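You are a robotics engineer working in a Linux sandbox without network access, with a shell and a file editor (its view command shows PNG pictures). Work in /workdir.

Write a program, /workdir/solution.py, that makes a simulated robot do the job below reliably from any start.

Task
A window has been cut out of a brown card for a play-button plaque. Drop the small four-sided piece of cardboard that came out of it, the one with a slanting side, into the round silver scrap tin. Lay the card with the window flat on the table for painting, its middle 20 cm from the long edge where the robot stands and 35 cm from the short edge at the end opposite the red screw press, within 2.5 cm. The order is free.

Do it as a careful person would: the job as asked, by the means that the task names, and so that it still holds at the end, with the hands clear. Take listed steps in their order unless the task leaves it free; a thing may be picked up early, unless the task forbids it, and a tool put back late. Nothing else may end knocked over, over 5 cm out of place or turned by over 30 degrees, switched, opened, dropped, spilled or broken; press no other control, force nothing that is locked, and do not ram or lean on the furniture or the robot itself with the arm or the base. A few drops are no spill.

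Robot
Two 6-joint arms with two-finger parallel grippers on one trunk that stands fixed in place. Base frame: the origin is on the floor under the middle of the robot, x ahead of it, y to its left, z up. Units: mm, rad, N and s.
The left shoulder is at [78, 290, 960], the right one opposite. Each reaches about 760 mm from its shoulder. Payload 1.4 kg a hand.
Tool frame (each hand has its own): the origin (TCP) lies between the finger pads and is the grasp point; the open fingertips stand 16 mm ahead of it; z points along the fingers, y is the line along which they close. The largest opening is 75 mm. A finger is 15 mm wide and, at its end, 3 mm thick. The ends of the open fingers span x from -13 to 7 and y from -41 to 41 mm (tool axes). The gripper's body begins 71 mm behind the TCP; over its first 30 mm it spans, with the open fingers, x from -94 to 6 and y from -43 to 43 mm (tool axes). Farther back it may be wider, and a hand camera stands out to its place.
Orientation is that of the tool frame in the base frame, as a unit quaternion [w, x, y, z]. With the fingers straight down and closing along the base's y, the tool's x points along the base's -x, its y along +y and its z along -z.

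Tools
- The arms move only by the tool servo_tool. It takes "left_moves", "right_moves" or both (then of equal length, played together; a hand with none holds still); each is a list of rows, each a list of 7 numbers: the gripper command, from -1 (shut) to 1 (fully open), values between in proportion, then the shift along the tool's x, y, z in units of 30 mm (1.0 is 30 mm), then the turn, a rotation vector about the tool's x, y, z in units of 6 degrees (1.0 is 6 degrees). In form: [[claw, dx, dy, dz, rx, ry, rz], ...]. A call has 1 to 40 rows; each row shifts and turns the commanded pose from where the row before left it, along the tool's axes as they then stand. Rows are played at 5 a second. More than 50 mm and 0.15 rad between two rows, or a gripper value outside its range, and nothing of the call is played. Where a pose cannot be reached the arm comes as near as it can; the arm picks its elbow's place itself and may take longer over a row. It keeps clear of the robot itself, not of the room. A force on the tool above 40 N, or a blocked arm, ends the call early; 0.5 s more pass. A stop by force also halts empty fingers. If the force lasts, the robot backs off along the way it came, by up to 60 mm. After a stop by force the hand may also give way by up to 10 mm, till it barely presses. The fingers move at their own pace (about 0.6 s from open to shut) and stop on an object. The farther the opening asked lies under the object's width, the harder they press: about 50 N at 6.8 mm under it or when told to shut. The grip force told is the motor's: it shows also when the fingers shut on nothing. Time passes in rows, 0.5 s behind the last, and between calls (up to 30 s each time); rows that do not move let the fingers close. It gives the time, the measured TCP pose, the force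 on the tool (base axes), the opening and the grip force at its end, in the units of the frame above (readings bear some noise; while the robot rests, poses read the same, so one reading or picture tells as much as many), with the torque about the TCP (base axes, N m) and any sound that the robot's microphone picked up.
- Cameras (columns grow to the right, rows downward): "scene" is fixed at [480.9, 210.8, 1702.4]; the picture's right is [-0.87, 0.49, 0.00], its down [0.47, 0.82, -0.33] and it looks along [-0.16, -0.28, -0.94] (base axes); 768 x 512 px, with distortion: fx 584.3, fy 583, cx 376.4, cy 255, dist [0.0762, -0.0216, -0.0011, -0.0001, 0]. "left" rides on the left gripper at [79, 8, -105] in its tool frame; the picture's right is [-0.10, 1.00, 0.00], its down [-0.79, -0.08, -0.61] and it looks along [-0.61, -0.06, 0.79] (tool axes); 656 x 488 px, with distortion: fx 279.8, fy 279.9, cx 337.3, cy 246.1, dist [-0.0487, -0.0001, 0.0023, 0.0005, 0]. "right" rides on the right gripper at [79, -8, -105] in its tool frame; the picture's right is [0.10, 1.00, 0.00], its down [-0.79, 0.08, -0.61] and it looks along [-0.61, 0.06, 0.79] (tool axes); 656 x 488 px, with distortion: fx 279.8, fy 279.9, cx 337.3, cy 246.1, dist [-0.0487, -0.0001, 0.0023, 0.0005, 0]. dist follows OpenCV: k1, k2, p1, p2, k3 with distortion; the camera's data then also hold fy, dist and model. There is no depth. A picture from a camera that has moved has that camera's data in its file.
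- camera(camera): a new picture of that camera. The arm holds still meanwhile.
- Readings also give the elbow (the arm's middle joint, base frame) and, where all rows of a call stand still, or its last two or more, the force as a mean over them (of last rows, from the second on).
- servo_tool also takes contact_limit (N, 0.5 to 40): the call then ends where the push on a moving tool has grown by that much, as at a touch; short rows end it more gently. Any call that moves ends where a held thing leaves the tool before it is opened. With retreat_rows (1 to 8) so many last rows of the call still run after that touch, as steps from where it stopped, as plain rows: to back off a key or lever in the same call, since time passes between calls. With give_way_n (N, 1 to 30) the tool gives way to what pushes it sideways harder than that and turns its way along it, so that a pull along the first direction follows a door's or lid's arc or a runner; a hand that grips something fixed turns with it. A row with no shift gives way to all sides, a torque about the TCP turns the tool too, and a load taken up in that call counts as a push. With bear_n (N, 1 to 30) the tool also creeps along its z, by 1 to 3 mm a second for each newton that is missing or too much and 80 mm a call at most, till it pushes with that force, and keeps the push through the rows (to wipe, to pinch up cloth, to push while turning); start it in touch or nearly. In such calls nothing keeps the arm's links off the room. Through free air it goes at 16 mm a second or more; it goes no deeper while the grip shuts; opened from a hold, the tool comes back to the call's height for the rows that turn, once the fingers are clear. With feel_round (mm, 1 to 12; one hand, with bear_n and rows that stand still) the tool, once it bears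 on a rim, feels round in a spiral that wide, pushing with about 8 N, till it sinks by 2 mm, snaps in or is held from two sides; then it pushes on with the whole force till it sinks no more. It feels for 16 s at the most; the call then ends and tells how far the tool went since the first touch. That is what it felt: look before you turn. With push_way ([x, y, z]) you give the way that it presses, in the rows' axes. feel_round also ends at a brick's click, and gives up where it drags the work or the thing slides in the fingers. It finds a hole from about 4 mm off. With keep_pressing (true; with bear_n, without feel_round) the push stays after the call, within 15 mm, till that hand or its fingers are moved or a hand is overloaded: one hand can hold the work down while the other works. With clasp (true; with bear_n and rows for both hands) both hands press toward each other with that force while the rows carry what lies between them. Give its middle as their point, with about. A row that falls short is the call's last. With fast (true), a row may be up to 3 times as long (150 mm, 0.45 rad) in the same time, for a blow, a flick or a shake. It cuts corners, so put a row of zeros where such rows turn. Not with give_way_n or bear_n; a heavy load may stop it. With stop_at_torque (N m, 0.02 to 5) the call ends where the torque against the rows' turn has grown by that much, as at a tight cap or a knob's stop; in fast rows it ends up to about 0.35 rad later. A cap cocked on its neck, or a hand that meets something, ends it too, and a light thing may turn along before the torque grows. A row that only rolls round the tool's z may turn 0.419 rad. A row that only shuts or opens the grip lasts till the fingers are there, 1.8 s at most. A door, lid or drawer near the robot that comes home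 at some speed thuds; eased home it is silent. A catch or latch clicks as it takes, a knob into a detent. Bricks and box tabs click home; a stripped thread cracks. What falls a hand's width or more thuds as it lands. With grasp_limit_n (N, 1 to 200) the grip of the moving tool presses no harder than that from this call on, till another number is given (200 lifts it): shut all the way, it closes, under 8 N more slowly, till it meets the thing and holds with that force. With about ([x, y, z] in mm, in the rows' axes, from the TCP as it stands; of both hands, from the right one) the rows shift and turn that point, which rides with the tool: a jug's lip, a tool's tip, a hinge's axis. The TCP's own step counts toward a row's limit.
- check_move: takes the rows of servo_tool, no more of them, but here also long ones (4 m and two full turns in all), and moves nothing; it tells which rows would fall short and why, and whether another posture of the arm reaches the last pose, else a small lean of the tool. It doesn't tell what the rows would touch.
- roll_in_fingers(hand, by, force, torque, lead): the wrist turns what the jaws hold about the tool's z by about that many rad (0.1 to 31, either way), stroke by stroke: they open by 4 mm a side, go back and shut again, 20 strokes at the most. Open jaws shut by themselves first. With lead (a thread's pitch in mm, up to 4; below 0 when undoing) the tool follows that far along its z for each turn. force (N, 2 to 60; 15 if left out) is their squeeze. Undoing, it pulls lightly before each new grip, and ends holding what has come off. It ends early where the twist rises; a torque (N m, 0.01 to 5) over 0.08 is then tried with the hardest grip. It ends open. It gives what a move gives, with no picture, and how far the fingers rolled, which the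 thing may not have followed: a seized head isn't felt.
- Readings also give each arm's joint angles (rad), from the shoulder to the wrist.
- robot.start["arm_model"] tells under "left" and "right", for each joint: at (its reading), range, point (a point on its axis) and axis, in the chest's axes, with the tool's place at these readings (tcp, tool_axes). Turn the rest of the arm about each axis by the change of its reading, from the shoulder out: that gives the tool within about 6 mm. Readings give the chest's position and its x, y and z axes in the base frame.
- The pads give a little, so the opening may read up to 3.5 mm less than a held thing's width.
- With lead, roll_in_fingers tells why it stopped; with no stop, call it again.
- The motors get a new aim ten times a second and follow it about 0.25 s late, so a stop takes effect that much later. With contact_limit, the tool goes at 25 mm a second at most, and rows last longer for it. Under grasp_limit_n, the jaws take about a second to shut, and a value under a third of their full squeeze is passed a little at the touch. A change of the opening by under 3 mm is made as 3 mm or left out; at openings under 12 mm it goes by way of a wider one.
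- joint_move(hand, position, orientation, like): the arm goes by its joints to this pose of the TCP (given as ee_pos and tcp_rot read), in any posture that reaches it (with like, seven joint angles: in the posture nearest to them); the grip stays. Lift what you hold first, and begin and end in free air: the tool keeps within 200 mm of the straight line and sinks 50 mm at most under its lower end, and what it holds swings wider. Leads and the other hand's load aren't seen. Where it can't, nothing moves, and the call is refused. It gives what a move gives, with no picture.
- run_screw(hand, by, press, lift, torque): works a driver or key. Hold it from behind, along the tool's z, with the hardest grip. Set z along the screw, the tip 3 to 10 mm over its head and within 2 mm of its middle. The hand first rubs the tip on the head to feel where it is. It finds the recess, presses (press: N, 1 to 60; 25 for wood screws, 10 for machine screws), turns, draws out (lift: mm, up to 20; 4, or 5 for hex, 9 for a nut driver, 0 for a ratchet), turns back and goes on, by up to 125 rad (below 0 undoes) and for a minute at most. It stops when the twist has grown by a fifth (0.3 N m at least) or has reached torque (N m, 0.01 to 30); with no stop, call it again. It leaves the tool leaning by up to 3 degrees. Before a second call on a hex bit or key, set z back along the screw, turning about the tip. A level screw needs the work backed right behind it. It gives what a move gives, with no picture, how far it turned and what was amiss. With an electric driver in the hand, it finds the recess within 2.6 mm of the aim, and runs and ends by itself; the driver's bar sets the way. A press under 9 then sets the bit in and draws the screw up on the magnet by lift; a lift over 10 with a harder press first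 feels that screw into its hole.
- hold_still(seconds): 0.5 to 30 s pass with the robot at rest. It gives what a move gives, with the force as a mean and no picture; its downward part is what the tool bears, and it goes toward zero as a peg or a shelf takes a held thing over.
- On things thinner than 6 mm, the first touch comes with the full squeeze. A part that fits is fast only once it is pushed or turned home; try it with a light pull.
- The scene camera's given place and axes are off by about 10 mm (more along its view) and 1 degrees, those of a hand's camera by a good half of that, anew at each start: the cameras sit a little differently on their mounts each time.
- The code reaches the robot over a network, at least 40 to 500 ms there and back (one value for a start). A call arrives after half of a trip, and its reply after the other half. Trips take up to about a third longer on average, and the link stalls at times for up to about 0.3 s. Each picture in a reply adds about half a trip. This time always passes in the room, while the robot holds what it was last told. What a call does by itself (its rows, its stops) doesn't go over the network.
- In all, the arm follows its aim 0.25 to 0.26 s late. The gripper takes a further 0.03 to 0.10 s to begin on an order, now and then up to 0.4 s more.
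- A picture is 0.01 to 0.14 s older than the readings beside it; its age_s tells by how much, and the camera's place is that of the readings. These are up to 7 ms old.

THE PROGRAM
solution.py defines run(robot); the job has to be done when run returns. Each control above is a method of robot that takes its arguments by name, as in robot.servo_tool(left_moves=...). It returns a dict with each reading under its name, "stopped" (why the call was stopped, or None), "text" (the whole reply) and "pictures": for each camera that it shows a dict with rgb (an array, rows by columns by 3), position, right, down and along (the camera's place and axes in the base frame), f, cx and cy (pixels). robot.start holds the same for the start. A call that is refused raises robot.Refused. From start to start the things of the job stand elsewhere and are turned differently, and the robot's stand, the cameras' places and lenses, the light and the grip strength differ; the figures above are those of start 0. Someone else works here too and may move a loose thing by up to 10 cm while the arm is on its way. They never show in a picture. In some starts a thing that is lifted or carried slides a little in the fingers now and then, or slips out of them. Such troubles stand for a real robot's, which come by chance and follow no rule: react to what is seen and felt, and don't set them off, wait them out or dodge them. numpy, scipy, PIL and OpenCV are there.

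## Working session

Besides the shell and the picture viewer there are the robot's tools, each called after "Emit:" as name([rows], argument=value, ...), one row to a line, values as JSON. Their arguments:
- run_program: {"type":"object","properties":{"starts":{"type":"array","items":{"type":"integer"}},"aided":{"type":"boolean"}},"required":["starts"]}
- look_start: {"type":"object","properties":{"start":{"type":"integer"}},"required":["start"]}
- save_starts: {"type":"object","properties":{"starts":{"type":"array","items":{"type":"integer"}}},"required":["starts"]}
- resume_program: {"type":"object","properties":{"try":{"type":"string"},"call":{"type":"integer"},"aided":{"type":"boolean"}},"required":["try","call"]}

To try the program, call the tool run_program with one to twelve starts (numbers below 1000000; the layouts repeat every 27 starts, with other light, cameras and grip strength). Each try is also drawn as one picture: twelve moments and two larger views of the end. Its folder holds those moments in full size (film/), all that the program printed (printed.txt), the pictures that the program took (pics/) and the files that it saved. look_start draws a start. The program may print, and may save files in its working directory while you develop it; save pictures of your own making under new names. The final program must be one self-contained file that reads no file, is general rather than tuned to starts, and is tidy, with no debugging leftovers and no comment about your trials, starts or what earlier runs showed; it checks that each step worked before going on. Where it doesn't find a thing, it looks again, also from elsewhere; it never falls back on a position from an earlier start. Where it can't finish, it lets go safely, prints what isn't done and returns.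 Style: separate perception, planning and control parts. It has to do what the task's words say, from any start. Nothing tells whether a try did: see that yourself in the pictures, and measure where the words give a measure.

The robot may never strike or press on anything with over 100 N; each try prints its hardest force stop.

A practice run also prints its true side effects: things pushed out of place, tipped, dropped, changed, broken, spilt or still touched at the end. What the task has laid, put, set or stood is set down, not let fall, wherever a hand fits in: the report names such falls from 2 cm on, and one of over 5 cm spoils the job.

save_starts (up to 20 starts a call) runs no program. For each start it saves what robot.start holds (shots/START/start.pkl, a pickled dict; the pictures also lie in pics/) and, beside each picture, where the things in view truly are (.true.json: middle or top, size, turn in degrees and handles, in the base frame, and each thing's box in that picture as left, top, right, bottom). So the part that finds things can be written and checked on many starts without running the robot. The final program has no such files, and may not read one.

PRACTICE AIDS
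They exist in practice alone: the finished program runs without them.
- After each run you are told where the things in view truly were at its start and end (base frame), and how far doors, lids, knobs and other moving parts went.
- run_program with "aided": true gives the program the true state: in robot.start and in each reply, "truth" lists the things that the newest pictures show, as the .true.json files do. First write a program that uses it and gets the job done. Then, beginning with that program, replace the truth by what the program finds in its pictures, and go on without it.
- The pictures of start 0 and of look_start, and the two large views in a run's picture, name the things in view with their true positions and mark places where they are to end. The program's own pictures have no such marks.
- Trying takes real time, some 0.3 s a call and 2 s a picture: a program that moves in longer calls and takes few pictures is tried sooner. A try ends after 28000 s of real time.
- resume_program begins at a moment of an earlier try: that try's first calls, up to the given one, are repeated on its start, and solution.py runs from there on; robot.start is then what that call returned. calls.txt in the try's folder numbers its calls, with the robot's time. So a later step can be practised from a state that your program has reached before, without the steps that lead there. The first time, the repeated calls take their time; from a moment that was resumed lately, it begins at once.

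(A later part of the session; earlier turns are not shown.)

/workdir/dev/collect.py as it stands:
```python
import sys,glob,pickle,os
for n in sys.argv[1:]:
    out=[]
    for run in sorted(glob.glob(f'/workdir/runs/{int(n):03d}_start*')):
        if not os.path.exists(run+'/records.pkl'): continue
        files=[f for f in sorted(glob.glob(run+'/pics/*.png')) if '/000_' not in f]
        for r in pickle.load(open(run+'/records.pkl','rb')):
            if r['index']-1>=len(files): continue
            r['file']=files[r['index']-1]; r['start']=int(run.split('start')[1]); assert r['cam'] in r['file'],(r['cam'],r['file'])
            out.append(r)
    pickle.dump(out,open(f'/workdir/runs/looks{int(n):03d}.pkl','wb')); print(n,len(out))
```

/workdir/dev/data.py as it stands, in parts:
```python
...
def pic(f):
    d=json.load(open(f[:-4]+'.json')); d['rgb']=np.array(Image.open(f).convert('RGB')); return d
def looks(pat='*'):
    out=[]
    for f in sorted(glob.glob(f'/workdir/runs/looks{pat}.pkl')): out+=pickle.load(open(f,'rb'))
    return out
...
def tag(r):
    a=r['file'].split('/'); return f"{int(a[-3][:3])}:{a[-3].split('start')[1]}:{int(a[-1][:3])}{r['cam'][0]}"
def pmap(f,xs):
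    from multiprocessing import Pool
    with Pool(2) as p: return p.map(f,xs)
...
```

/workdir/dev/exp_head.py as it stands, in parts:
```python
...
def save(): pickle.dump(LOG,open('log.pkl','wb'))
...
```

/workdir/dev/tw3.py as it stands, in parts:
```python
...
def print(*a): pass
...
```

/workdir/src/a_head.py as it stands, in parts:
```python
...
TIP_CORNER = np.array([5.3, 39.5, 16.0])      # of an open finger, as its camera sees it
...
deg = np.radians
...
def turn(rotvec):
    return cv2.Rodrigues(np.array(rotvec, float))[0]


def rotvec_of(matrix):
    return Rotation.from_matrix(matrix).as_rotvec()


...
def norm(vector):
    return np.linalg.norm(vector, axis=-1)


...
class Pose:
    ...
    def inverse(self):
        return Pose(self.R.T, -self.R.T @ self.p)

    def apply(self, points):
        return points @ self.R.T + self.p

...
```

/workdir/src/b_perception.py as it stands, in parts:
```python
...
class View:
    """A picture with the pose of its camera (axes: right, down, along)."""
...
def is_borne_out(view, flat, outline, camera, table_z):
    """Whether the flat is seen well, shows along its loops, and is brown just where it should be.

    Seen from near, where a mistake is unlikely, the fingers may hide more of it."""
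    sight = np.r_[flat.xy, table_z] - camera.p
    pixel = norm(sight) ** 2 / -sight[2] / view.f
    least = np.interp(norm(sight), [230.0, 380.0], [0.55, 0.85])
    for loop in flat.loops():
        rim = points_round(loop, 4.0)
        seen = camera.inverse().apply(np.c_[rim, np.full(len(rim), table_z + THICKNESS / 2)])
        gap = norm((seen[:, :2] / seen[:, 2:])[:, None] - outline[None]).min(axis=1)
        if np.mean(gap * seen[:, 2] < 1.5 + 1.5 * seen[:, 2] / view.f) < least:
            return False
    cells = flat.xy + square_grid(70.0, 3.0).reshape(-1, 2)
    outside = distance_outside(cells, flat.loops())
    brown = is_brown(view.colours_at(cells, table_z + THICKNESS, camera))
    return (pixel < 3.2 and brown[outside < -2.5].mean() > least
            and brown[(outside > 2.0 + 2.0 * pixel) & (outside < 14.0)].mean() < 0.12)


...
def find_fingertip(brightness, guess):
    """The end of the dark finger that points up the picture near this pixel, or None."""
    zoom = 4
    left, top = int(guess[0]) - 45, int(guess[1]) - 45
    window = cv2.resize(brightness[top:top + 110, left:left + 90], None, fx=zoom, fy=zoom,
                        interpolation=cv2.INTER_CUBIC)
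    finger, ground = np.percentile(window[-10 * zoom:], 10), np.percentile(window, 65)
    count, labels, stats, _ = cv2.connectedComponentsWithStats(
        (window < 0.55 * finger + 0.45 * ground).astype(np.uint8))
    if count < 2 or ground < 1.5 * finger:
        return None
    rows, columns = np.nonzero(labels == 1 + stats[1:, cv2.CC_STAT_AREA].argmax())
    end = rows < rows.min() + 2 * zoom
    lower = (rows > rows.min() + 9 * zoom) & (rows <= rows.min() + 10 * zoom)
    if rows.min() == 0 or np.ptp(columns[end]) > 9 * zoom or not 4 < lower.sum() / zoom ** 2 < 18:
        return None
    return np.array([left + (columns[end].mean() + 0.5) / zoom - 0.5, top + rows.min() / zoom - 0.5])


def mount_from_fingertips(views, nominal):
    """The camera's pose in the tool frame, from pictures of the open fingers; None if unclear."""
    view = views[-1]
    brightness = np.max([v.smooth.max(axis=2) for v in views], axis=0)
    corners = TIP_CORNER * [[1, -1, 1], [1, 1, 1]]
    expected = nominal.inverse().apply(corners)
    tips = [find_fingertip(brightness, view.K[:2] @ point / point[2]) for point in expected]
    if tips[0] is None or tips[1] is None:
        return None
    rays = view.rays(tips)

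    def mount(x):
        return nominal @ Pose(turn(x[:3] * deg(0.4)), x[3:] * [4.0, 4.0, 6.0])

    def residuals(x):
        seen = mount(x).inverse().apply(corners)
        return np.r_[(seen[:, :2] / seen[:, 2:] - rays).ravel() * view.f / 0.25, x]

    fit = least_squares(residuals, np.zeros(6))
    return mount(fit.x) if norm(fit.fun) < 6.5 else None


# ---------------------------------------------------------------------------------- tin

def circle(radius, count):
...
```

Emit:
run_program(starts=[88,107,89,91,92,95], aided=true)

```text
start 88: the program ran to its end; ended at 156 s after 112 calls; force stops 0; side effects: none; picture: runs/024_start88/film.png
truly, at the start (base frame, mm): cardboard cut-out middle [474.0, -90.0, 761.0], turned -90.0 degrees; scrap tin middle [581.0, -282.0, 781.0], turned -119.0 degrees; window card middle [500.0, 220.0, 761.0], turned -90.0 degrees; front strip top [500.0, -400.0, 760.0], turned -90.0 degrees; cardboard offcut middle [565.0, -274.0, 765.0], turned -123.0 degrees; cardboard offcut middle [581.0, -282.0, 765.0], turned -117.0 degrees; cardboard offcut middle [597.0, -289.0, 765.0], turned -111.0 degrees
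truly, at the end (base frame, mm): cardboard cut-out middle [579.0, -282.0, 780.0], turned -66.0 degrees; scrap tin middle [581.0, -282.0, 781.0], turned -119.0 degrees; window card middle [571.0, 47.0, 761.0], turned -89.0 degrees; front strip top [500.0, -400.0, 760.0], turned -90.0 degrees; cardboard offcut middle [565.0, -274.0, 765.0], turned -123.0 degrees; cardboard offcut middle [597.0, -289.0, 765.0], turned -111.0 degrees; press-out ring middle [688.0, -590.0, 775.0], turned -90.0 degrees; sponge middle [700.0, 325.0, 776.0]
truly, parts that move: board clip turns from 0 (shut) to 28 (open) degrees: -0 at the start, -0 to -0 on the way, -0 at the end
Setback: the cut-out did not stay where it was seen
TEST slip {'n': 2, 'done': True, 'at': 2, 'share': 0.7365} [ 552. -223.  864.]
Setback: the cut-out slipped out of the fingers
Done: the cut-out is in the tin and the card lies at its place.

start 107: the program ran to its end; ended at 143 s after 107 calls; force stops 0; side effects: none; picture: runs/024_start107/film.png
truly, at the start (base frame, mm): cardboard cut-out middle [474.0, -90.0, 761.0], turned -90.0 degrees; scrap tin middle [555.0, -284.0, 781.0], turned -61.0 degrees; window card middle [500.0, 220.0, 761.0], turned -90.0 degrees; front strip top [500.0, -400.0, 760.0], turned -90.0 degrees; cardboard offcut middle [540.0, -294.0, 765.0], turned -65.0 degrees; cardboard offcut middle [555.0, -284.0, 765.0], turned -59.0 degrees; cardboard offcut middle [569.0, -274.0, 765.0], turned -53.0 degrees
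truly, at the end (base frame, mm): cardboard cut-out middle [558.0, -283.0, 782.0], turned -61.0 degrees; scrap tin middle [555.0, -284.0, 781.0], turned -61.0 degrees; window card middle [576.0, 46.0, 761.0], turned -89.0 degrees; front strip top [500.0, -400.0, 760.0], turned -90.0 degrees; cardboard offcut middle [569.0, -274.0, 765.0], turned -53.0 degrees; press-out ring middle [688.0, -590.0, 775.0], turned -90.0 degrees; sponge middle [700.0, 325.0, 776.0]
truly, parts that move: board clip turns from 0 (shut) to 28 (open) degrees: -0 at the start, -0 to -0 on the way, -0 at the end
TEST slip {'n': 2, 'done': True, 'at': 2, 'share': 0.7365} [ 521. -221.  863.]
Setback: the cut-out slipped out of the fingers
Done: the cut-out is in the tin and the card lies at its place.

start 89: the program ran to its end; ended at 167 s after 128 calls; force stops 0; side effects: none; picture: runs/024_start89/film.png
truly, at the start (base frame, mm): cardboard cut-out middle [524.0, -40.0, 761.0], turned -90.0 degrees; scrap tin middle [583.0, -211.0, 781.0], turned 29.0 degrees; window card middle [550.0, 270.0, 761.0], turned -90.0 degrees; front strip top [550.0, -350.0, 760.0], turned -90.0 degrees
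truly, at the end (base frame, mm): cardboard cut-out middle [585.0, -210.0, 781.0], turned -59.0 degrees; scrap tin middle [583.0, -211.0, 781.0], turned 29.0 degrees; window card middle [621.0, 105.0, 761.0], turned -89.0 degrees; front strip top [550.0, -350.0, 760.0], turned -90.0 degrees; cardboard offcut middle [573.0, -197.0, 765.0], turned 37.0 degrees
truly, parts that move: board clip turns from 0 (shut) to 28 (open) degrees: -0 at the start, -0 to -0 on the way, -0 at the end
TEST slip {'n': 2, 'done': True, 'at': 2, 'share': 0.7365} [ 538. -164.  863.]
Setback: the cut-out slipped out of the fingers
Setback: the cut-out did not stay where it was seen
Done: the cut-out is in the tin and the card lies at its place.

start 91: the program ran to its end; ended at 350 s after 204 calls; force stops 0; side effects: none; picture: runs/024_start91/film.png
truly, at the start (base frame, mm): cardboard cut-out middle [424.0, -40.0, 761.0], turned -90.0 degrees; scrap tin middle [474.0, -206.0, 781.0], turned -134.0 degrees; window card middle [450.0, 270.0, 761.0], turned -90.0 degrees; front strip top [450.0, -350.0, 760.0], turned -90.0 degrees; cardboard offcut middle [460.0, -194.0, 765.0], turned -138.0 degrees; cardboard offcut middle [474.0, -206.0, 765.0], turned -132.0 degrees; cardboard offcut middle [488.0, -217.0, 765.0], turned -126.0 degrees
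truly, at the end (base frame, mm): cardboard cut-out middle [479.0, -207.0, 781.0], turned -68.0 degrees; scrap tin middle [474.0, -206.0, 781.0], turned -134.0 degrees; window card middle [522.0, 84.0, 761.0], turned -88.0 degrees; front strip top [450.0, -350.0, 760.0], turned -90.0 degrees; cardboard offcut middle [488.0, -217.0, 765.0], turned -126.0 degrees; press-out ring middle [638.0, -540.0, 775.0], turned -90.0 degrees; cardboard offcut middle [460.0, -194.0, 765.0], turned -138.0 degrees; sponge middle [650.0, 375.0, 776.0]
truly, parts that move: board clip turns from 0 (shut) to 28 (open) degrees: -0 at the start, -0 to -0 on the way, -0 at the end
Setback: the cut-out did not stay where it was seen
TEST slip {'n': 2, 'done': True, 'at': 2, 'share': 0.7365} [ 479. -131.  878.]
Setback: the cut-out slipped out of the fingers
Setback: the card did not stay where it was seen
Setback: the card did not stay where it was seen
Setback: the card did not stay where it was seen
Setback: the card did not stay where it was seen
Setback: the card did not stay where it was seen
Setback: the card did not stay where it was seen
Setback: the card did not stay where it was seen
Setback: the card did not stay where it was seen
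Not done: the card is not at its place (the card did not stay where it was seen).

start 92: the program ran to its end; ended at 82 s after 56 calls; force stops 0; side effects: none; picture: runs/024_start92/film.png
truly, at the start (base frame, mm): cardboard cut-out middle [424.0, -90.0, 761.0], turned -90.0 degrees; scrap tin middle [520.0, -63.0, 781.0], turned -105.0 degrees; window card middle [450.0, 220.0, 761.0], turned -90.0 degrees; front strip top [450.0, -400.0, 760.0], turned -90.0 degrees; cardboard offcut middle [502.0, -59.0, 765.0], turned -109.0 degrees; cardboard offcut middle [520.0, -63.0, 765.0], turned -103.0 degrees; cardboard offcut middle [538.0, -66.0, 765.0], turned -97.0 degrees; sponge middle [650.0, 325.0, 776.0]; face card middle [695.0, 75.0, 761.0], turned -96.0 degrees
truly, at the end (base frame, mm): cardboard cut-out middle [519.0, -65.0, 781.0], turned -106.0 degrees; scrap tin middle [520.0, -63.0, 781.0], turned -105.0 degrees; window card middle [522.0, 52.0, 761.0], turned -89.0 degrees; front strip top [450.0, -400.0, 760.0], turned -90.0 degrees; press-out ring middle [638.0, -590.0, 775.0], turned -90.0 degrees; sponge middle [650.0, 325.0, 776.0]
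truly, parts that move: board clip turns from 0 (shut) to 28 (open) degrees: -0 at the start, -0 to -0 on the way, -0 at the end
TEST slip {'n': 2, 'done': True, 'at': 2, 'share': 0.7365} [486. -71. 865.]
Setback: the cut-out slipped out of the fingers
Done: the cut-out is in the tin and the card lies at its place.

start 95: the program ran to its end; ended at 384 s after 218 calls; force stops 0; side effects: none; picture: runs/024_start95/film.png
truly, at the start (base frame, mm): cardboard cut-out middle [524.0, -90.0, 761.0], turned -90.0 degrees; scrap tin middle [639.0, -90.0, 781.0], turned 162.0 degrees; window card middle [550.0, 220.0, 761.0], turned -90.0 degrees; front strip top [550.0, -400.0, 760.0], turned -90.0 degrees; cardboard offcut middle [635.0, -108.0, 765.0], turned 170.0 degrees; cardboard offcut middle [639.0, -90.0, 765.0], turned 164.0 degrees; cardboard offcut middle [644.0, -73.0, 765.0], turned 158.0 degrees
truly, at the end (base frame, mm): cardboard cut-out middle [603.0, -50.0, 781.0], turned -44.0 degrees; scrap tin middle [639.0, -90.0, 781.0], turned 162.0 degrees; window card middle [622.0, 47.0, 761.0], turned -90.0 degrees; front strip top [550.0, -400.0, 760.0], turned -90.0 degrees
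truly, parts that move: board clip turns from 0 (shut) to 28 (open) degrees: -0 at the start, -0 to -0 on the way, -0 at the end
TEST slip {'n': 2, 'done': True, 'at': 2, 'share': 0.7365} [608. -83. 865.]
Setback: the cut-out slipped out of the fingers
Setback: the cut-out was not found
Setback: the cut-out was not found
Setback: the cut-out was not found
Setback: the cut-out was not found
Setback: the cut-out was not found
Setback: the cut-out was not found
Setback: the cut-out was not found
Not done: the cut-out is not in the tin (the cut-out was not found).
```

```bash
cd /workdir && grep -n "DBG look\|Setback\|DBG Grip\|DBG edges\|DBG lay\|TRUE window" runs/024_start91/log.txt | sed -n '14,62p' | cut -c1-260
```

```text
50:Setback: the cut-out slipped out of the fingers
52:DBG look right {'cut-out': ([497.0, -118.3], 27.8, False)} tin [ 481.4 -201.   804.6] z 762.1 [ 5.6  1.9 -1.1] True 
56:DBG look right {'cut-out': ([492.4, -120.6], 27.6, False)} tin [ 477.5 -203.   803.6] z 762.6 [ 5.5  1.9 -1.1] True 
58:DBG look right {'cut-out': ([500.0, -111.6], 28.0, False)} tin [ 484.5 -194.4  807.7] z 764.6 [ 5.5  1.9 -1.1] True 
61:DBG look right {'cut-out': ([500.9, -109.1], 28.3, False)} tin [ 484.9 -192.   808.2] z 764.1 [ 5.6  1.9 -1.1] True 
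65:DBG look right {'cut-out': ([498.8, -108.3], 28.1, False)} tin [ 482.3 -191.3  807.5] z 762.5 [ 5.8  1.9 -1.1] True 
73:DBG look right {'cut-out': ([498.8, -108.0], 28.0, False)} tin [ 482.2 -190.8  806. ] z 761.2 [ 5.8  1.7 -1.1] True 
78:DBG look right {'cut-out': ([507.0, -77.3], 27.2, False)} tin [ 486.3 -194.9  808.7] z 765.1 [ 6.   1.8 -1.1] True 
79:DBG Grip(point=(-11.0, 0.0), across=1.5707963267948966, width=49.0, opening=68.0, pitch=np.float64(0.0), flipped=False)
81:DBG look right {'cut-out': ([508.8, -72.0], 27.8, False)} tin [ 488.5 -189.2  810. ] z 765.4 [ 6.1  1.8 -1.1] True 
86:DBG look right {'cut-out': ([507.5, -71.1], 27.7, False)} tin None z 764.0 [ 6.1  1.9 -1.1] True 
92:DBG look right {'cut-out': ([507.0, -70.9], 27.6, False)} tin None z 763.4 [ 6.   1.9 -1.1] True 
120:DBG look right {} tin [ 480.6 -201.   804.8] z 763.4 [ 6.   1.9 -1.1] True 
125:DBG look left {'card': ([447.6, 254.1], 1.5, False)} tin None z 751.9 [-2.9  3.   1. ] False 
126:DBG edges 110.0 130.42001602009736 180.5839772757087 [519.42699878  85.85440738]
127:DBG Grip(point=(-22.0, 29.6), across=1.5707963267948966, width=12.5, opening=36.0, pitch=np.float64(0.08726646259971647), flipped=False)
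129:DBG look left {'card': ([440.4, 258.8], 1.1, False)} tin None z 764.6 [-2.7  3.   1. ] False 
133:DBG look left {} tin None z 764.6 [-2.7  3.   1. ] False 
134:Setback: the card did not stay where it was seen
136:DBG look left {'card': ([446.3, 255.8], 1.7, False)} tin None z 756.1 [-3.   2.7  1.1] False 
137:DBG edges 110.0 129.94068364493427 179.81727566014365 [520.31821381  87.1945141 ]
138:DBG Grip(point=(-22.0, 29.6), across=1.5707963267948966, width=12.5, opening=36.0, pitch=np.float64(0.08726646259971647), flipped=False)
140:DBG look left {'card': ([440.9, 258.6], 1.3, False)} tin None z 765.2 [-2.8  2.6  1.1] False 
145:DBG look left {} tin None z 765.2 [-2.8  2.6  1.1] False 
146:Setback: the card did not stay where it was seen
148:DBG look left {'card': ([446.0, 255.7], 1.5, False)} tin None z 756.5 [-3.1  2.7  1. ] False 
149:DBG edges 110.0 129.88256769284123 179.71997843795813 [519.77201134  87.0335074 ]
150:DBG Grip(point=(-22.0, 29.6), across=1.5707963267948966, width=12.5, opening=36.0, pitch=np.float64(0.08726646259971647), flipped=False)
152:DBG look left {'card': ([440.6, 258.7], 1.3, False)} tin None z 765.2 [-2.9  2.6  1.1] False 
156:DBG look left {'card': ([441.2, 259.4], 1.3, False)} tin None z 765.1 [-3.1  2.6  1.1] False 
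162:DBG look left {'card': ([441.4, 259.5], 1.5, False)} tin None z 764.9 [-3.   2.5  1.1] False 
163:   TRUE window card (452.0, 257.0, 761.0) -90.0 0 
165:DBG lay 0.0
166:   TRUE window card (446.0, 257.0, 772.0) -90.0 1 in tool [-30. -30.  17.] tool tilt 1 opening 10.3
167:   TRUE window card (467.0, 224.0, 775.0) -90.0 0 in tool [-30. -31.  18.] tool tilt 0 opening 10.3
168:   TRUE window card (478.0, 188.0, 772.0) -90.0 0 in tool [-30. -31.  18.] tool tilt 0 opening 10.3
169:   TRUE window card (494.0, 154.0, 772.0) -90.0 1 in tool [-30. -32.  18.] tool tilt 1 opening 10.3
170:   TRUE window card (511.0, 120.0, 770.0) -89.0 1 in tool [-31. -34.  19.] tool tilt 1 opening 10.3
171:   TRUE window card (526.0, 85.0, 771.0) -90.0 0 in tool [-30. -34.  19.] tool tilt 0 opening 10.3
173:   TRUE window card (529.0, 83.0, 762.0) -90.0 0 in tool [-31. -34.  19.] tool tilt 0 opening 10.3
175:   TRUE window card (529.0, 83.0, 761.0) -90.0 0 in tool [-30. -35.  19.] tool tilt 0 opening 10.3
177:   TRUE window card (524.0, 84.0, 761.0) -88.0 0 
179:DBG look left {'card': ([514.5, 79.1], 3.0, False)} tin [ 470.3 -213.1  801.2] z 757.4 [-3.3  2.4  1.1] False 
180:DBG edges 110.0 204.56437545366947 362.6815936753573 [509.6694122   91.69183181]
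181:DBG Grip(point=(-22.0, 29.6), across=1.5707963267948966, width=12.5, opening=36.0, pitch=np.float64(0.08726646259971647), flipped=False)
183:DBG look left {'card': ([515.0, 77.5], 3.0, False)} tin None z 767.1 [-3.   2.5  1.1] False 
188:DBG look left {} tin None z 767.1 [-3.   2.5  1.1] False 
189:Setback: the card did not stay where it was seen
191:DBG look left {'card': ([514.4, 80.5], 3.1, False)} tin [ 469.5 -211.5  798.1] z 754.4 [-2.9  2.6  1. ] False 
```

```bash
cd /workdir && sed -n '122,136p' runs/024_start91/log.txt | cut -c1-200; cat dev/ps.py; python3 dev/collect.py 24 | tail -1; cat dev/data.py; cat dev/dbg1.py
```

```text
DBG scrap 36.49657518178932
DBG scrap 36.49657518178932
   pic #27 call 90 left
DBG look left {'card': ([447.6, 254.1], 1.5, False)} tin None z 751.9 [-2.9  3.   1. ] False 
DBG edges 110.0 130.42001602009736 180.5839772757087 [519.42699878  85.85440738]
DBG Grip(point=(-22.0, 29.6), across=1.5707963267948966, width=12.5, opening=36.0, pitch=np.float64(0.08726646259971647), flipped=False)
   pic #28 call 92 left
DBG look left {'card': ([440.4, 258.8], 1.1, False)} tin None z 764.6 [-2.7  3.   1. ] False 
DBG settle [-2.2  0.1  0. ] [ 0.1  0.5 -0.1]
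DBG settle [-0.4  0.3  0. ] [-0.1  0.2  0.1]
   pic #29 call 96 left
DBG look left {} tin None z 764.6 [-2.7  3.   1. ] False 
Setback: the card did not stay where it was seen
   pic #30 call 99 left
DBG look left {'card': ([446.3, 255.8], 1.7, False)} tin None z 756.1 [-3.   2.7  1.1] False 
import sys,numpy as np,cv2,glob,os
from PIL import Image
out='view/'+sys.argv[1]+'.png'
cols=int(os.environ.get('C',3)); sc=float(os.environ.get('S',0.75))
ims=[]
for a in sys.argv[2:]:
    run,st,ns=a.split(':')
    for n in ns.split(','):
        f=glob.glob(f'runs/{int(run):03d}_start{st}/pics/{int(n):03d}_*.png')
        if not f: print('missing',a,n); continue
        im=cv2.resize(np.array(Image.open(f[0]).convert('RGB')),(int(656*sc),int(488*sc)),interpolation=cv2.INTER_AREA)
        cv2.putText(im,f'{st}:{n}',(5,25),0,.8,(255,0,0),2); ims.append(im)
while len(ims)%cols: ims.append(ims[0]*0)
Image.fromarray(np.vstack([np.hstack(ims[i:i+cols]) for i in range(0,len(ims),cols)])).save(out)
24 244
import sys,glob,json,pickle,os,time
from PIL import Image
exec(''.join(open(f'/workdir/src/{n}.py').read() for n in ('a_head','b_perception','c_planning')))
np.set_printoptions(suppress=True,linewidth=200,precision=2)
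def pic(f):
    d=json.load(open(f[:-4]+'.json')); d['rgb']=np.array(Image.open(f).convert('RGB')); return d
def looks(pat='*'):
    out=[]
    for f in sorted(glob.glob(f'/workdir/runs/looks{pat}.pkl')): out+=pickle.load(open(f,'rb'))
    return out
def view(r):
    v=View(pic(r['file'])); v.pose=Pose(r['R'],r['p']); return v
def tag(r):
    a=r['file'].split('/'); return f"{int(a[-3][:3])}:{a[-3].split('start')[1]}:{int(a[-1][:3])}{r['cam'][0]}"
def pmap(f,xs):
    from multiprocessing import Pool
    with Pool(2) as p: return p.map(f,xs)
def view(r):
    v=View(pic(r['file'])); v.pose=Pose(r['R'],r['p'])
    if r['cam']!='scene': v.free_rows=r.get('free_rows',195)
    return v
def card0(s):
    return np.array([t for c in ('scene','left','right') for t in json.load(open(f'/workdir/shots/{s%27}/pics/000_{c}.true.json'))['things'] if t['name']=='window card'][0]['centre'][:2])
def view(r):
    v=View(pic(r['file'])); v.pose=Pose(r['R'],r['p'])
    if r['cam']!='scene':
        if 'tool' in r: tool=Pose(*r['tool'])
        else:
            sg=1 if r['cam']=='left' else -1
            ax=np.array([[-0.10*sg,1,0],[-.79,-.08*sg,-.61],[-.61,-.06*sg,.79]]).T
            tool=v.pose@Pose(turn(rotvec_of(ax)),np.array([79,8*sg,-105.])).inverse()
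        for part in (*finger_points(r.get('opening',75.)),BODY_POINTS): v.hide(tool.apply(part))
        if r.get('load') is not None: v.hide(tool.apply(r['load']))
    return v
def named(r,names): return tag(r) in names or ':'.join(tag(r).split(':')[:2])+f":#{r.get('index')}" in names
import sys;sys.path.insert(0,'/workdir/dev')
from data import *
R=[r for r in looks('018') if named(r,sys.argv[2:])]
shape=SHAPES[sys.argv[1]]
for r in R:
    v=view(r); print(tag(r),r['z'],np.degrees(r['lean_sd']),r['height_sd'],v.pose.p)
    area = cv2.contourArea(shape[0].astype(np.float32))
    for o in v.outlines:
        z=r['z']; pts=v.on_plane(o,z); share=cv2.contourArea(cv2.convexHull(pts.astype(np.float32)))/area
        print('  outline',len(o),pts.mean(0),round(share,2))
        if .3<share<2.5:
            for flat in rough_matches(pts,shape):
                f,=fit_flats(v,[Sighting(flat,o,np.zeros(3),z)],r['lean_sd'],r['height_sd'])
                cam=Pose(turn(f.lean)@v.pose.R,v.pose.p)
                miss=v.f*offsets_from_sides(o,*silhouette(f.flat,cam,f.table_z))
                sight=np.r_[f.flat.xy,f.table_z]-cam.p
                print('     ',f.flat.xy,round(np.degrees(f.flat.yaw)),f.flat.mirrored,np.degrees(f.lean),round(f.table_z,1),f.misfit,abs(miss).mean().round(2),np.mean(abs(miss)<1).round(2),is_borne_out(v,f.flat,o,cam,f.table_z),'pixel',round(norm(sight)**2/-sight[2]/v.f,2),round(norm(sight)))
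```

```bash
cd /workdir && S=1 C=2 python3 dev/ps.py a 24:91:27,28,29,37 && sed -i "s/looks('018')/looks(os.environ.get('L','024'))/" dev/dbg1.py && python3 dev/dbg1.py card 24:91:29l 24:91:28l | grep -v DBG
```

```text
missing 24:91:27,28,29,37 28
missing 24:91:27,28,29,37 29
missing 24:91:27,28,29,37 37
```

View /workdir/view/a.png

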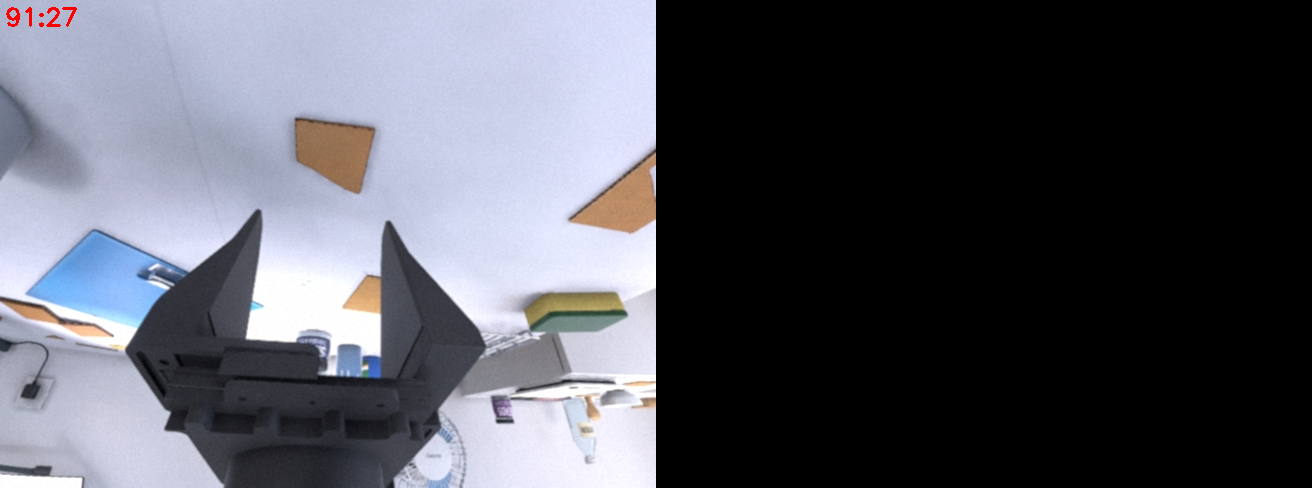

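```bash
cd /workdir && ls runs/024_start91/pics/*.png | xargs -n1 basename | tr '\n' ' '; python3 - <<'E' | grep -v DBG
import sys;sys.path.insert(0,'/workdir/dev')
from data import *
print([(r['index'],tag(r)) for r in looks('024') if ':91:' in tag(r) and r['cam']=='left'])
E
```

```text
000_left.png 000_right.png 000_scene.png 002_left.png 005_right.png 006_scene.png 008_right.png 011_right.png 013_right.png 018_right.png 022_right.png 024_right.png 027_right.png 034_right.png 040_right.png 051_right.png 054_right.png 056_right.png 059_right.png 064_right.png 071_right.png 076_right.png 079_right.png 085_right.png 089_right.png 094_right.png 099_right.png 102_right.png 107_right.png 111_left.png 114_left.png 118_left.png 122_left.png 124_left.png 130_left.png 134_left.png 136_left.png 141_left.png 145_left.png 160_left.png 163_left.png 168_left.png 172_left.png 174_left.png 178_left.png 184_left.png 187_left.png 190_left.png 196_left.png 201_left.png 205_left.png 207_left.png 212_left.png 217_left.png 220_left.png 223_left.png 227_left.png 230_left.png 232_left.png 237_left.png [(27, '24:91:111l'), (28, '24:91:114l'), (29, '24:91:118l'), (30, '24:91:122l'), (31, '24:91:124l'), (32, '24:91:130l'), (33, '24:91:134l'), (34, '24:91:136l'), (35, '24:91:141l'), (36, '24:91:145l'), (37, '24:91:160l'), (38, '24:91:163l'), (39, '24:91:168l'), (40, '24:91:172l'), (41, '24:91:174l'), (42, '24:91:178l'), (43, '24:91:184l'), (44, '24:91:187l'), (45, '24:91:190l'), (46, '24:91:196l'), (47, '24:91:201l'), (48, '24:91:205l'), (49, '24:91:207l'), (50, '24:91:212l'), (51, '24:91:217l'), (52, '24:91:220l'), (53, '24:91:223l'), (54, '24:91:227l'), (55, '24:91:230l'), (56, '24:91:232l'), (57, '24:91:237l')]
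```

```bash
cd /workdir && S=1 C=2 python3 dev/ps.py a 24:91:114,118,141,168 && python3 dev/dbg1.py card 24:91:114l 24:91:118l 24:91:141l 24:91:168l | grep -v DBG
```

```text
24:91:114l 764.6204287337647 0.5 4.0 [335.85 290.45 935.82]
  outline 606 [420.07 259.93] 0.94
      [440.64 258.43] 1 False [-0.13 -0.09  0.  ] 765.0 0.2208590900676255 0.22 1.0 True pixel 0.86 203
      [440.32 258.27] 1 True [-0.    0.08  0.  ] 764.2 inf 2.26 0.68 True pixel 0.86 203
      [421.67 239.59] -90 True [-0.11 -0.08  0.  ] 767.3 inf 5.87 0.39 False pixel 0.81 196
  outline 128 [ 971.47 -444.11] 3.11
  outline 57 [1388.66 -514.96] 9.36
  outline 63 [1845.29 1435.28] 10.06
24:91:118l 764.6204287337647 0.5 4.0 [330.1  293.4  888.28]
  outline 541 [413.99 260.9 ] 0.89
      [441.45 260.17] 1 False [-0.17 -0.16  0.  ] 765.1 inf 0.31 0.98 False pixel 0.83 169
      [441.19 260.44] 1 True [0.18 0.11 0.  ] 764.1 inf 2.15 0.7 False pixel 0.83 170
      [414.82 240.85] -89 True [-0.21  0.48  0.  ] 780.5 inf 5.9 0.4 False pixel 0.71 147
  outline 96 [ 970.85 -431.1 ] 2.85
24:91:141l 765.1174109029453 0.5 4.0 [330.35 292.58 889.84]
  outline 549 [413.85 259.57] 0.9
      [441.22 259.38] 1 False [-0.01 -0.02  0.  ] 765.2 0.31491978104925217 0.31 0.97 True pixel 0.83 170
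      [440.91 259.23] 1 True [0.21 0.31 0.  ] 763.9 inf 2.04 0.7 True pixel 0.83 171
      [424.83 274.91] 92 True [-0.06 -0.28  0.  ] 762.2 inf 7.44 0.45 False pixel 0.71 160
  outline 87 [1007.38 -468.07] 3.02
  outline 43 [2348.25 1825.87] 20.47
24:91:168l 767.075090846191 0.5 4.0 [403.52 108.07 890.81]
  outline 539 [488.44  76.61] 0.91
      [515.25  77.88] 3 False [0.21 0.03 0.  ] 767.9 inf 0.32 0.99 False pixel 0.83 169
      [515.04  77.63] 3 True [0.33 0.28 0.  ] 767.1 inf 2.09 0.7 False pixel 0.83 169
      [496.71  94.75] 94 False [0.62 0.06 0.  ] 765.3 inf 6.13 0.45 False pixel 0.7 157
  outline 107 [639.21 343.54] 0.6
      [657.5  364.98] -162 False [-0.14  0.06  0.  ] 767.5 inf 0.73 0.82 False pixel 4.22 382
      [638.42 358.41] 107 True [0.24 0.25 0.  ] 769.3 inf 1.77 0.76 False pixel 3.9 364
      [660.39 368.6 ] -162 True [-0.14 -0.12  0.  ] 766.5 inf 0.73 0.81 False pixel 4.29 386
  outline 62 [645.86  96.88] 0.13
  outline 155 [1014.94 -503.36] 4.56
```

View /workdir/view/a.png

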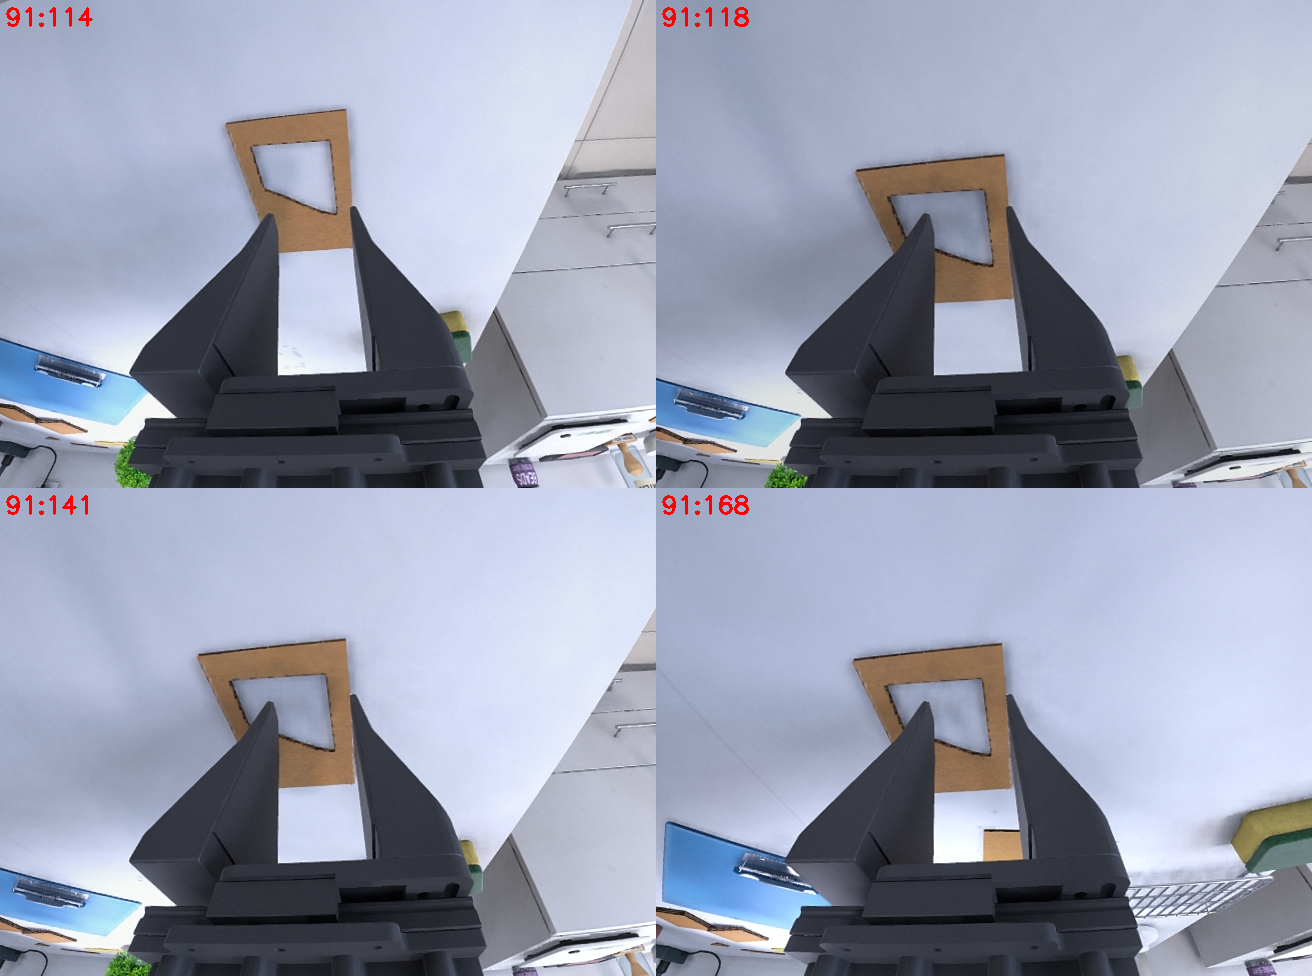

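```bash
cd /workdir && for f in runs/0{1[1-9],2}*_start*/log.txt; do l=$(grep "DBG look left" $f | tail -1 | awk '{print $NF}'); r=$(grep "DBG look right" $f | tail -1 | awk '{print $NF}'); echo "$l $r"; done | sort | uniq -c; grep -l "DBG look .* False $" runs/0{1[6-9],2}*_start*/log.txt | while read f; do echo $f $(grep -c "DBG look .* False $" $f); done; ls dev; cat > dev/tm.py <<'E'
import sys;sys.path.insert(0,'/workdir/dev')
from data import *
def nominal(side):
    sg=1 if side=='left' else -1
    ax=np.array([[-0.10*sg,1,0],[-.79,-.08*sg,-.61],[-.61,-.06*sg,.79]]).T
    return Pose(turn(rotvec_of(ax)),np.array([79,8*sg,-105.]))
run,side=sys.argv[1],sys.argv[2]
files=[glob.glob(f'/workdir/runs/{run}/pics/{int(n):03d}_{side}.png')[0] for n in sys.argv[3].split(',')]
views=[View(pic(f)) for f in files]
view=views[-1]; nom=nominal(side)
brightness = np.max([v.smooth.max(axis=2) for v in views], axis=0)
corners = TIP_CORNER * [[1, -1, 1], [1, 1, 1]]
expected = nom.inverse().apply(corners)
g=[view.K[:2] @ point / point[2] for point in expected]
tips = [find_fingertip(brightness, x) for x in g]
print(g,tips)
if all(t is not None for t in tips):
    rays=view.rays(tips)
    def mount(x): return nom @ Pose(turn(x[:3] * deg(0.4)), x[3:] * [4.0, 4.0, 6.0])
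    def residuals(x):
        seen = mount(x).inverse().apply(corners)
        return np.r_[(seen[:, :2] / seen[:, 2:] - rays).ravel() * view.f / 0.25, x]
    fit = least_squares(residuals, np.zeros(6)); print(fit.x,norm(fit.fun))
Image.fromarray(cv2.resize(brightness[140:300,200:480],None,fx=3,fy=3).clip(0,255).astype(np.uint8)).save('/workdir/view/a.png')
E
python3 dev/tm.py 024_start91 left 0,2,111
```

```text
      1  True
      2 False True
      1 True 
    103 True True
runs/022_start85/log.txt 1
runs/023_start91/log.txt 5
runs/024_start91/log.txt 31
build.sh
collect.py
data.py
dbg1.py
dbg2.py
exp1.py
exp2.py
exp3.py
exp4.py
exp_head.py
find_held.py
lib0.py
lib0_gamma.py
logsheet.py
mk2.py
mkdata.py
ps.py
shape.py
shape2.py
sheet.py
t1.py
t2.py
t3.py
t4.py
t5.py
table.py
tb.py
tc.py
td.py
te.py
te2.py
tf.py
tf2.py
th.py
tips.py
tk.py
tl.py
to.py
tp.py
tr.py
tsc.py
tt.py
tt2.py
tv.py
tw.py
tw2.py
tw3.py
z_debug.py
z_slip.py
[array([259.27, 222.42]), array([415.17, 208.97])] [None, array([396.07, 202.  ])]
```

View /workdir/view/a.png

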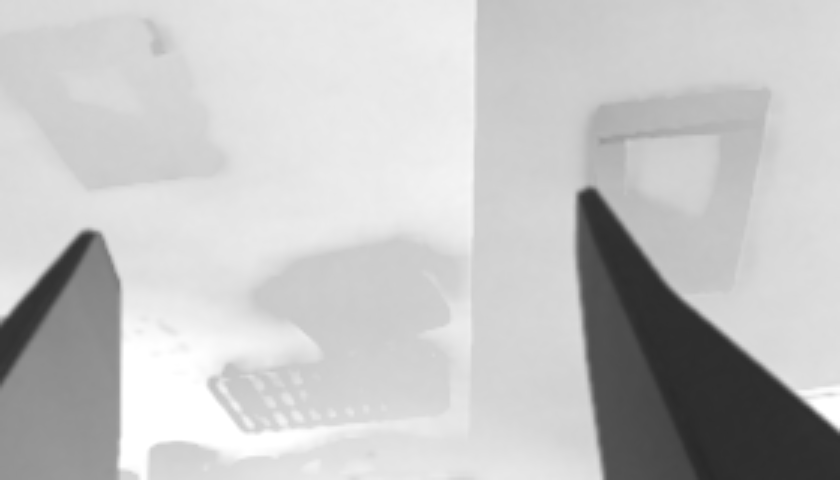

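```bash
cd /workdir && cat runs/024_start91/pics/000_left.json | head -c 900; echo; cat runs/024_start91/pics/111_left.json | head -c 900; python3 - <<'E'
import pickle,glob
print(glob.glob('/workdir/shots/*')[:5], len(glob.glob('/workdir/shots/*')))
E
```

```text
{"position": [216.7, 159.8, 1099.3], "right": [0.1008, 0.9949, 0.0046], "down": [0.7921, -0.0831, 0.6047], "along": [0.6019, -0.0574, -0.7965], "f": 279.8, "cx": 337.3, "cy": 246.1, "fy": 279.9, "dist": [-0.0487, -0.0001, 0.0023, 0.0005, 0], "model": "radial", "age_s": 0.016}
{"position": [130.8, 394.8, 1044.6], "right": [0.0788, 0.9961, 0.0409], "down": [0.4577, -0.0726, 0.8861], "along": [0.8856, -0.0511, -0.4616], "f": 279.8, "cx": 337.3, "cy": 246.1, "fy": 279.9, "dist": [-0.0487, -0.0001, 0.0023, 0.0005, 0], "model": "radial", "age_s": 0.04}['/workdir/shots/3', '/workdir/shots/39', '/workdir/shots/23', '/workdir/shots/33', '/workdir/shots/8'] 40
```

```bash
cd /workdir && cat > dev/tm2.py <<'E'
import os; os.environ['OMP_NUM_THREADS']='1'
import sys;sys.path.insert(0,'/workdir/dev')
from data import *
cv2.setNumThreads(1)
def nominal(side):
    sg=1 if side=='left' else -1
    ax=np.array([[-0.10*sg,1,0],[-.79,-.08*sg,-.61],[-.61,-.06*sg,.79]]).T
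    return Pose(turn(rotvec_of(ax)),np.array([79,8*sg,-105.]))
def one(a):
    run,side,third=a
    fs=sorted(glob.glob(f'{run}/pics/*_{side}.png'))[:2]+[third]
    views=[View(pic(f)) for f in fs]; view=views[-1]; nom=nominal(side)
    B=np.array([v.smooth.max(axis=2) for v in views])
    corners = TIP_CORNER * [[1, -1, 1], [1, 1, 1]]
    g=[view.K[:2] @ p / p[2] for p in nom.inverse().apply(corners)]
    out=[]
    for b in (B.max(0),np.median(B,0),B[2],B[1],B[0]):
        tips=[find_fingertip(b,x) for x in g]
        out.append(None if any(t is None for t in tips) else np.array(tips).ravel())
    res=None
    t=next((t for t in out if t is not None),None)
    if t is not None:
        rays=view.rays(t.reshape(2,2))
        def residuals(x):
            seen = (nom @ Pose(turn(x[:3] * deg(0.4)), x[3:] * [4.0, 4.0, 6.0])).inverse().apply(corners)
            return np.r_[(seen[:, :2] / seen[:, 2:] - rays).ravel() * view.f / 0.25, x]
        fit = least_squares(residuals, np.zeros(6)); res=(norm(fit.fun),fit.x[3:]*[4,4,6])
    return run[-12:],side,out,res,(None if t is None else t-np.ravel(g))
jobs={}
for r in looks():
    if r['cam']!='scene' and r.get('opening',75)>74.5:
        run=os.path.dirname(os.path.dirname(r['file'])); st=run.split('start')[1]
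        if int(os.path.basename(run)[:3])>=12: jobs.setdefault((st,r['cam']),(run,r['cam'],r['file']))
R=pmap(one,list(jobs.values()))
print(len(R),'found',[sum(x[2][k] is not None for x in R) for k in range(5)])
for k in range(1,5):
    d=np.array([abs(x[2][k]-x[2][0]).max() for x in R if x[2][k] is not None and x[2][0] is not None])
    print(k,np.percentile(d,[50,90,97,100]))
for x in R:
    if x[2][0] is None: print(x[0],x[1],[None if t is None else t.round() for t in x[2]],x[3])
print('resid',np.percentile([x[3][0] for x in R if x[3]],[50,90,97,100]))
S=np.array([x[3][1] for x in R if x[3]]); print(S.std(0),abs(S).max(0)); D=np.array([x[4] for x in R if x[3]]); print(D.mean(0),D.std(0),abs(D).max(0))
E
python3 dev/tm2.py | grep -v DBG
```

```text
161 found [159, 160, 122, 152, 152]
1 [ 0.25  0.5   0.75 17.03]
2 [ 0.1   0.5   0.89 17.14]
3 [ 0.25  0.5   9.81 19.  ]
4 [ 0.25  0.5   3.75 42.25]
/016_start28 left [None, array([248., 222., 400., 210.]), None, None, array([248., 222., 400., 210.])] (np.float64(1.8488361044915957), array([ 6.47,  0.12, -2.14]))
/023_start91 left [None, None, None, None, None] None
resid [1.78 2.8  3.14 7.64]
[3.6  3.07 7.41] [11.46  8.2  19.66]
[ 0.54 -0.26  0.68 -0.35] [8.72 6.91 8.6  6.88] [36.77 22.47 24.5  19.42]
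```

```bash
cd /workdir && cat >> dev/tm2.py <<'E'
for x in R:
    T=[t for t in x[2] if t is not None]
    if T and (np.ptp(T,axis=0).max()>1.5 or x[3][0]>3.5): print(x[0],x[1],[None if t is None else t.round().astype(int).tolist() for t in x[2]],x[3][0].round(1))
E
sed -i 's/not 4 < lower.sum() \/ zoom \*\* 2 < 18/not 4 < lower.sum() \/ zoom ** 2 < 26/' src/b_perception.py; python3 dev/tm2.py | grep -v DBG
```

```text
161 found [159, 161, 124, 152, 153]
1 [ 0.25  0.5   0.75 17.03]
2 [ 0.1   0.5   0.88 17.14]
3 [ 0.25  0.5   9.81 19.  ]
4 [ 0.25  0.5   3.64 42.25]
/016_start28 left [None, array([248., 222., 400., 210.]), None, None, array([248., 222., 400., 210.])] (np.float64(1.8488361044915957), array([ 6.47,  0.12, -2.14]))
/023_start91 left [None, array([229., 216., 396., 202.]), None, None, None] (np.float64(3.422070276542599), array([10.98,  1.87, 10.5 ]))
resid [1.79 2.81 3.17 7.64]
[3.69 3.06 7.43] [11.46  8.2  19.66]
[ 0.35 -0.29  0.55 -0.39] [9.02 6.9  8.71 6.88] [36.77 22.47 24.5  19.42]
/013_start17 right [[272, 210, 422, 222], [272, 210, 422, 222], [272, 210, 421, 222], [271, 198, 422, 222], [272, 210, 422, 222]] 1.6
/014_start20 right [[248, 218, 427, 231], [248, 218, 427, 231], [248, 218, 427, 231], [248, 218, 427, 231], [248, 218, 427, 231]] 3.8
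/014_start22 left [[263, 228, 422, 213], [263, 228, 421, 213], [263, 228, 421, 213], [263, 228, 422, 213], [263, 226, 422, 212]] 1.5
/014_start25 left [[253, 223, 420, 210], [253, 223, 420, 210], None, [253, 223, 420, 210], [253, 223, 416, 182]] 2.0
/016_start26 right [[260, 210, 423, 224], [260, 210, 423, 224], [260, 210, 423, 224], [259, 196, 423, 224], [260, 210, 423, 224]] 1.4
/016_start38 left [[259, 211, 423, 196], [259, 211, 423, 196], [259, 211, 423, 196], [259, 211, 423, 196], [259, 211, 423, 190]] 2.0
/017_start40 right [[258, 210, 413, 224], [258, 210, 413, 225], [258, 210, 413, 224], [259, 192, 413, 225], [258, 210, 413, 225]] 1.1
/017_start41 right [[251, 201, 402, 214], [251, 201, 402, 214], [251, 201, 402, 214], [251, 201, 402, 214], [251, 199, 402, 213]] 1.9
/017_start41 left [[263, 219, 416, 205], [263, 219, 415, 205], [263, 219, 415, 204], [263, 217, 415, 205], [263, 219, 416, 205]] 0.9
/018_start51 right [[252, 198, 423, 213], [252, 198, 423, 214], [252, 198, 423, 213], [250, 180, 423, 214], [252, 198, 423, 214]] 2.4
/018_start52 left [[259, 222, 417, 206], [260, 222, 416, 205], None, [259, 222, 417, 206], [259, 221, 405, 170]] 1.6
/020_start67 right [[251, 207, 417, 221], [251, 207, 417, 221], [251, 207, 417, 221], [259, 188, 417, 221], [251, 207, 417, 221]] 1.7
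/021_start77 left [[263, 234, 405, 219], [263, 233, 405, 219], None, [263, 233, 405, 219], [263, 234, 405, 219]] 3.5
/021_start79 left [[274, 227, 421, 214], [274, 227, 421, 214], None, [274, 227, 421, 214], [274, 227, 410, 172]] 1.9
/021_start80 right [[260, 205, 402, 216], [260, 205, 402, 216], [260, 205, 402, 216], [258, 202, 402, 216], [260, 205, 402, 216]] 3.2
/022_start85 left [[222, 212, 402, 204], [240, 218, 402, 204], [240, 218, 402, 204], None, None] 7.6
023_start107 right [[251, 205, 413, 219], [251, 205, 413, 219], [251, 205, 413, 219], [259, 198, 413, 219], [251, 205, 413, 220]] 1.2
/023_start91 right [[251, 208, 394, 220], [251, 208, 394, 221], [251, 208, 394, 221], [252, 202, 394, 221], [251, 209, 394, 220]] 2.9
/023_start99 left [[263, 229, 411, 216], [263, 229, 411, 216], None, [263, 229, 411, 216], [263, 229, 419, 186]] 1.4
```

```bash
cd /workdir && python3 - <<'E'
p='src/b_perception.py'; s=open(p).read()
a=s.index('def mount_from_fingertips'); b=s.index('# ---------------------------------------------------------------------------------- tin')
s=s[:a]+'''def mount_from_fingertips(views, nominal):
    """The camera's pose in the tool frame, from pictures of the open fingers; None if unclear."""
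    view, corners = views[-1], TIP_CORNER * [[1, -1, 1], [1, 1, 1]]
    guesses = [view.K[:2] @ point / point[2] for point in nominal.inverse().apply(corners)]

    def mount(x):
        return nominal @ Pose(turn(x[:3] * deg(0.4)), x[3:] * [4.0, 4.0, 6.0])

    def residuals(x, rays):
        seen = mount(x).inverse().apply(corners)
        return np.r_[(seen[:, :2] / seen[:, 2:] - rays).ravel() * view.f / 0.25, x]

    best, misfit = None, 5.5
    for blend in (np.median, np.max):       # either fades out what lies behind the fingers
        brightness = blend([v.smooth.max(axis=2) for v in views], axis=0)
        tips = [find_fingertip(brightness, guess) for guess in guesses]
        if tips[0] is not None and tips[1] is not None:
            fit = least_squares(residuals, np.zeros(6), args=(view.rays(tips),))
            if norm(fit.fun) < misfit:
                best, misfit = mount(fit.x), norm(fit.fun)
    return best


'''+s[b:]
old="least = np.interp(norm(sight), [230.0, 380.0], [0.55, 0.85])"
assert old in s
s=s.replace(old,"least = np.interp(norm(sight), [180.0, 230.0, 380.0], [0.4, 0.55, 0.85])")
open(p,'w').write(s)
E
cat dev/tf.py
```

```text
import os; os.environ['OMP_NUM_THREADS']='1'
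import sys;sys.path.insert(0,'/workdir/dev')
from data import *
cv2.setNumThreads(1)
N={'cut-out':'cardboard cut-out','card':'window card'}
def one(r):
    v=view(r);res=[]
    for n,sh in SHAPES.items():
        t=r['truth'].get(N[n])
        if t is None: continue
        flat=t[0][2]<763 and t[2]<3
        sight=t[0]-v.pose.p; pix=norm(sight)**2/-sight[2]/v.f
        inview=flat and v.shows(v.pixels(t[0]+np.c_[circle(35 if n=='cut-out' else 60,16),np.zeros(16)])).mean()>(0.55 if norm(sight)<200 else 0.99)
        f=find_flat(v,sh,r['z'],max(r['lean_sd'],float(os.environ.get('L',0))),max(r['height_sd'],float(os.environ.get('H',0))))
        if f is None: res.append((tag(r),n,'miss' if inview else 'none',round(pix,1)))
        else:
            ok=flat and norm(f.flat.xy-t[0][:2])<45 and not f.flat.mirrored
            cam=Pose(turn(f.lean)@v.pose.R,v.pose.p); cells=f.flat.xy+square_grid(70.,2.).reshape(-1,2); o=distance_outside(cells,f.flat.loops())
            sh_=v.shows(v.pixels(np.c_[cells,np.full(len(cells),f.table_z)],cam))
            c=v.colours_at(cells,f.table_z+2.6,cam); a=c[(o<-3)&sh_]; b=c[(o>5)&(o<14)&sh_]
            st=[np.percentile(a[:,0],10),np.percentile(warmth(a),10),np.percentile(b[:,2],10),np.percentile(warmth(b),80)]
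            res.append((tag(r),n,'ok' if ok else 'FALSE',round(pix,1),round(f.misfit,2),(f.flat.xy-t[0][:2]).round(),round(f.table_z),np.degrees(f.lean[:2]).round(1),np.array(st)))
    return res
R=sum(pmap(one,looks(sys.argv[1] if len(sys.argv)>1 else '*')),[])
from collections import Counter
print(Counter((r[1],r[2]) for r in R))
print('miss',*[f"{r[0]}/{r[1][:3]}/{r[3]}" for r in R if r[2]=='miss' and r[3]<2.6])
for r in R:
    if r[2]=='FALSE' or (r[2]=='ok' and r[4]>0.42): print(*r)
S=np.array([r[-1] for r in R if r[2]=='ok']); print('R in, warmth in, B out, warmth out'); print(np.percentile(S,[0,1,10,50,90,99,100],axis=0))
```

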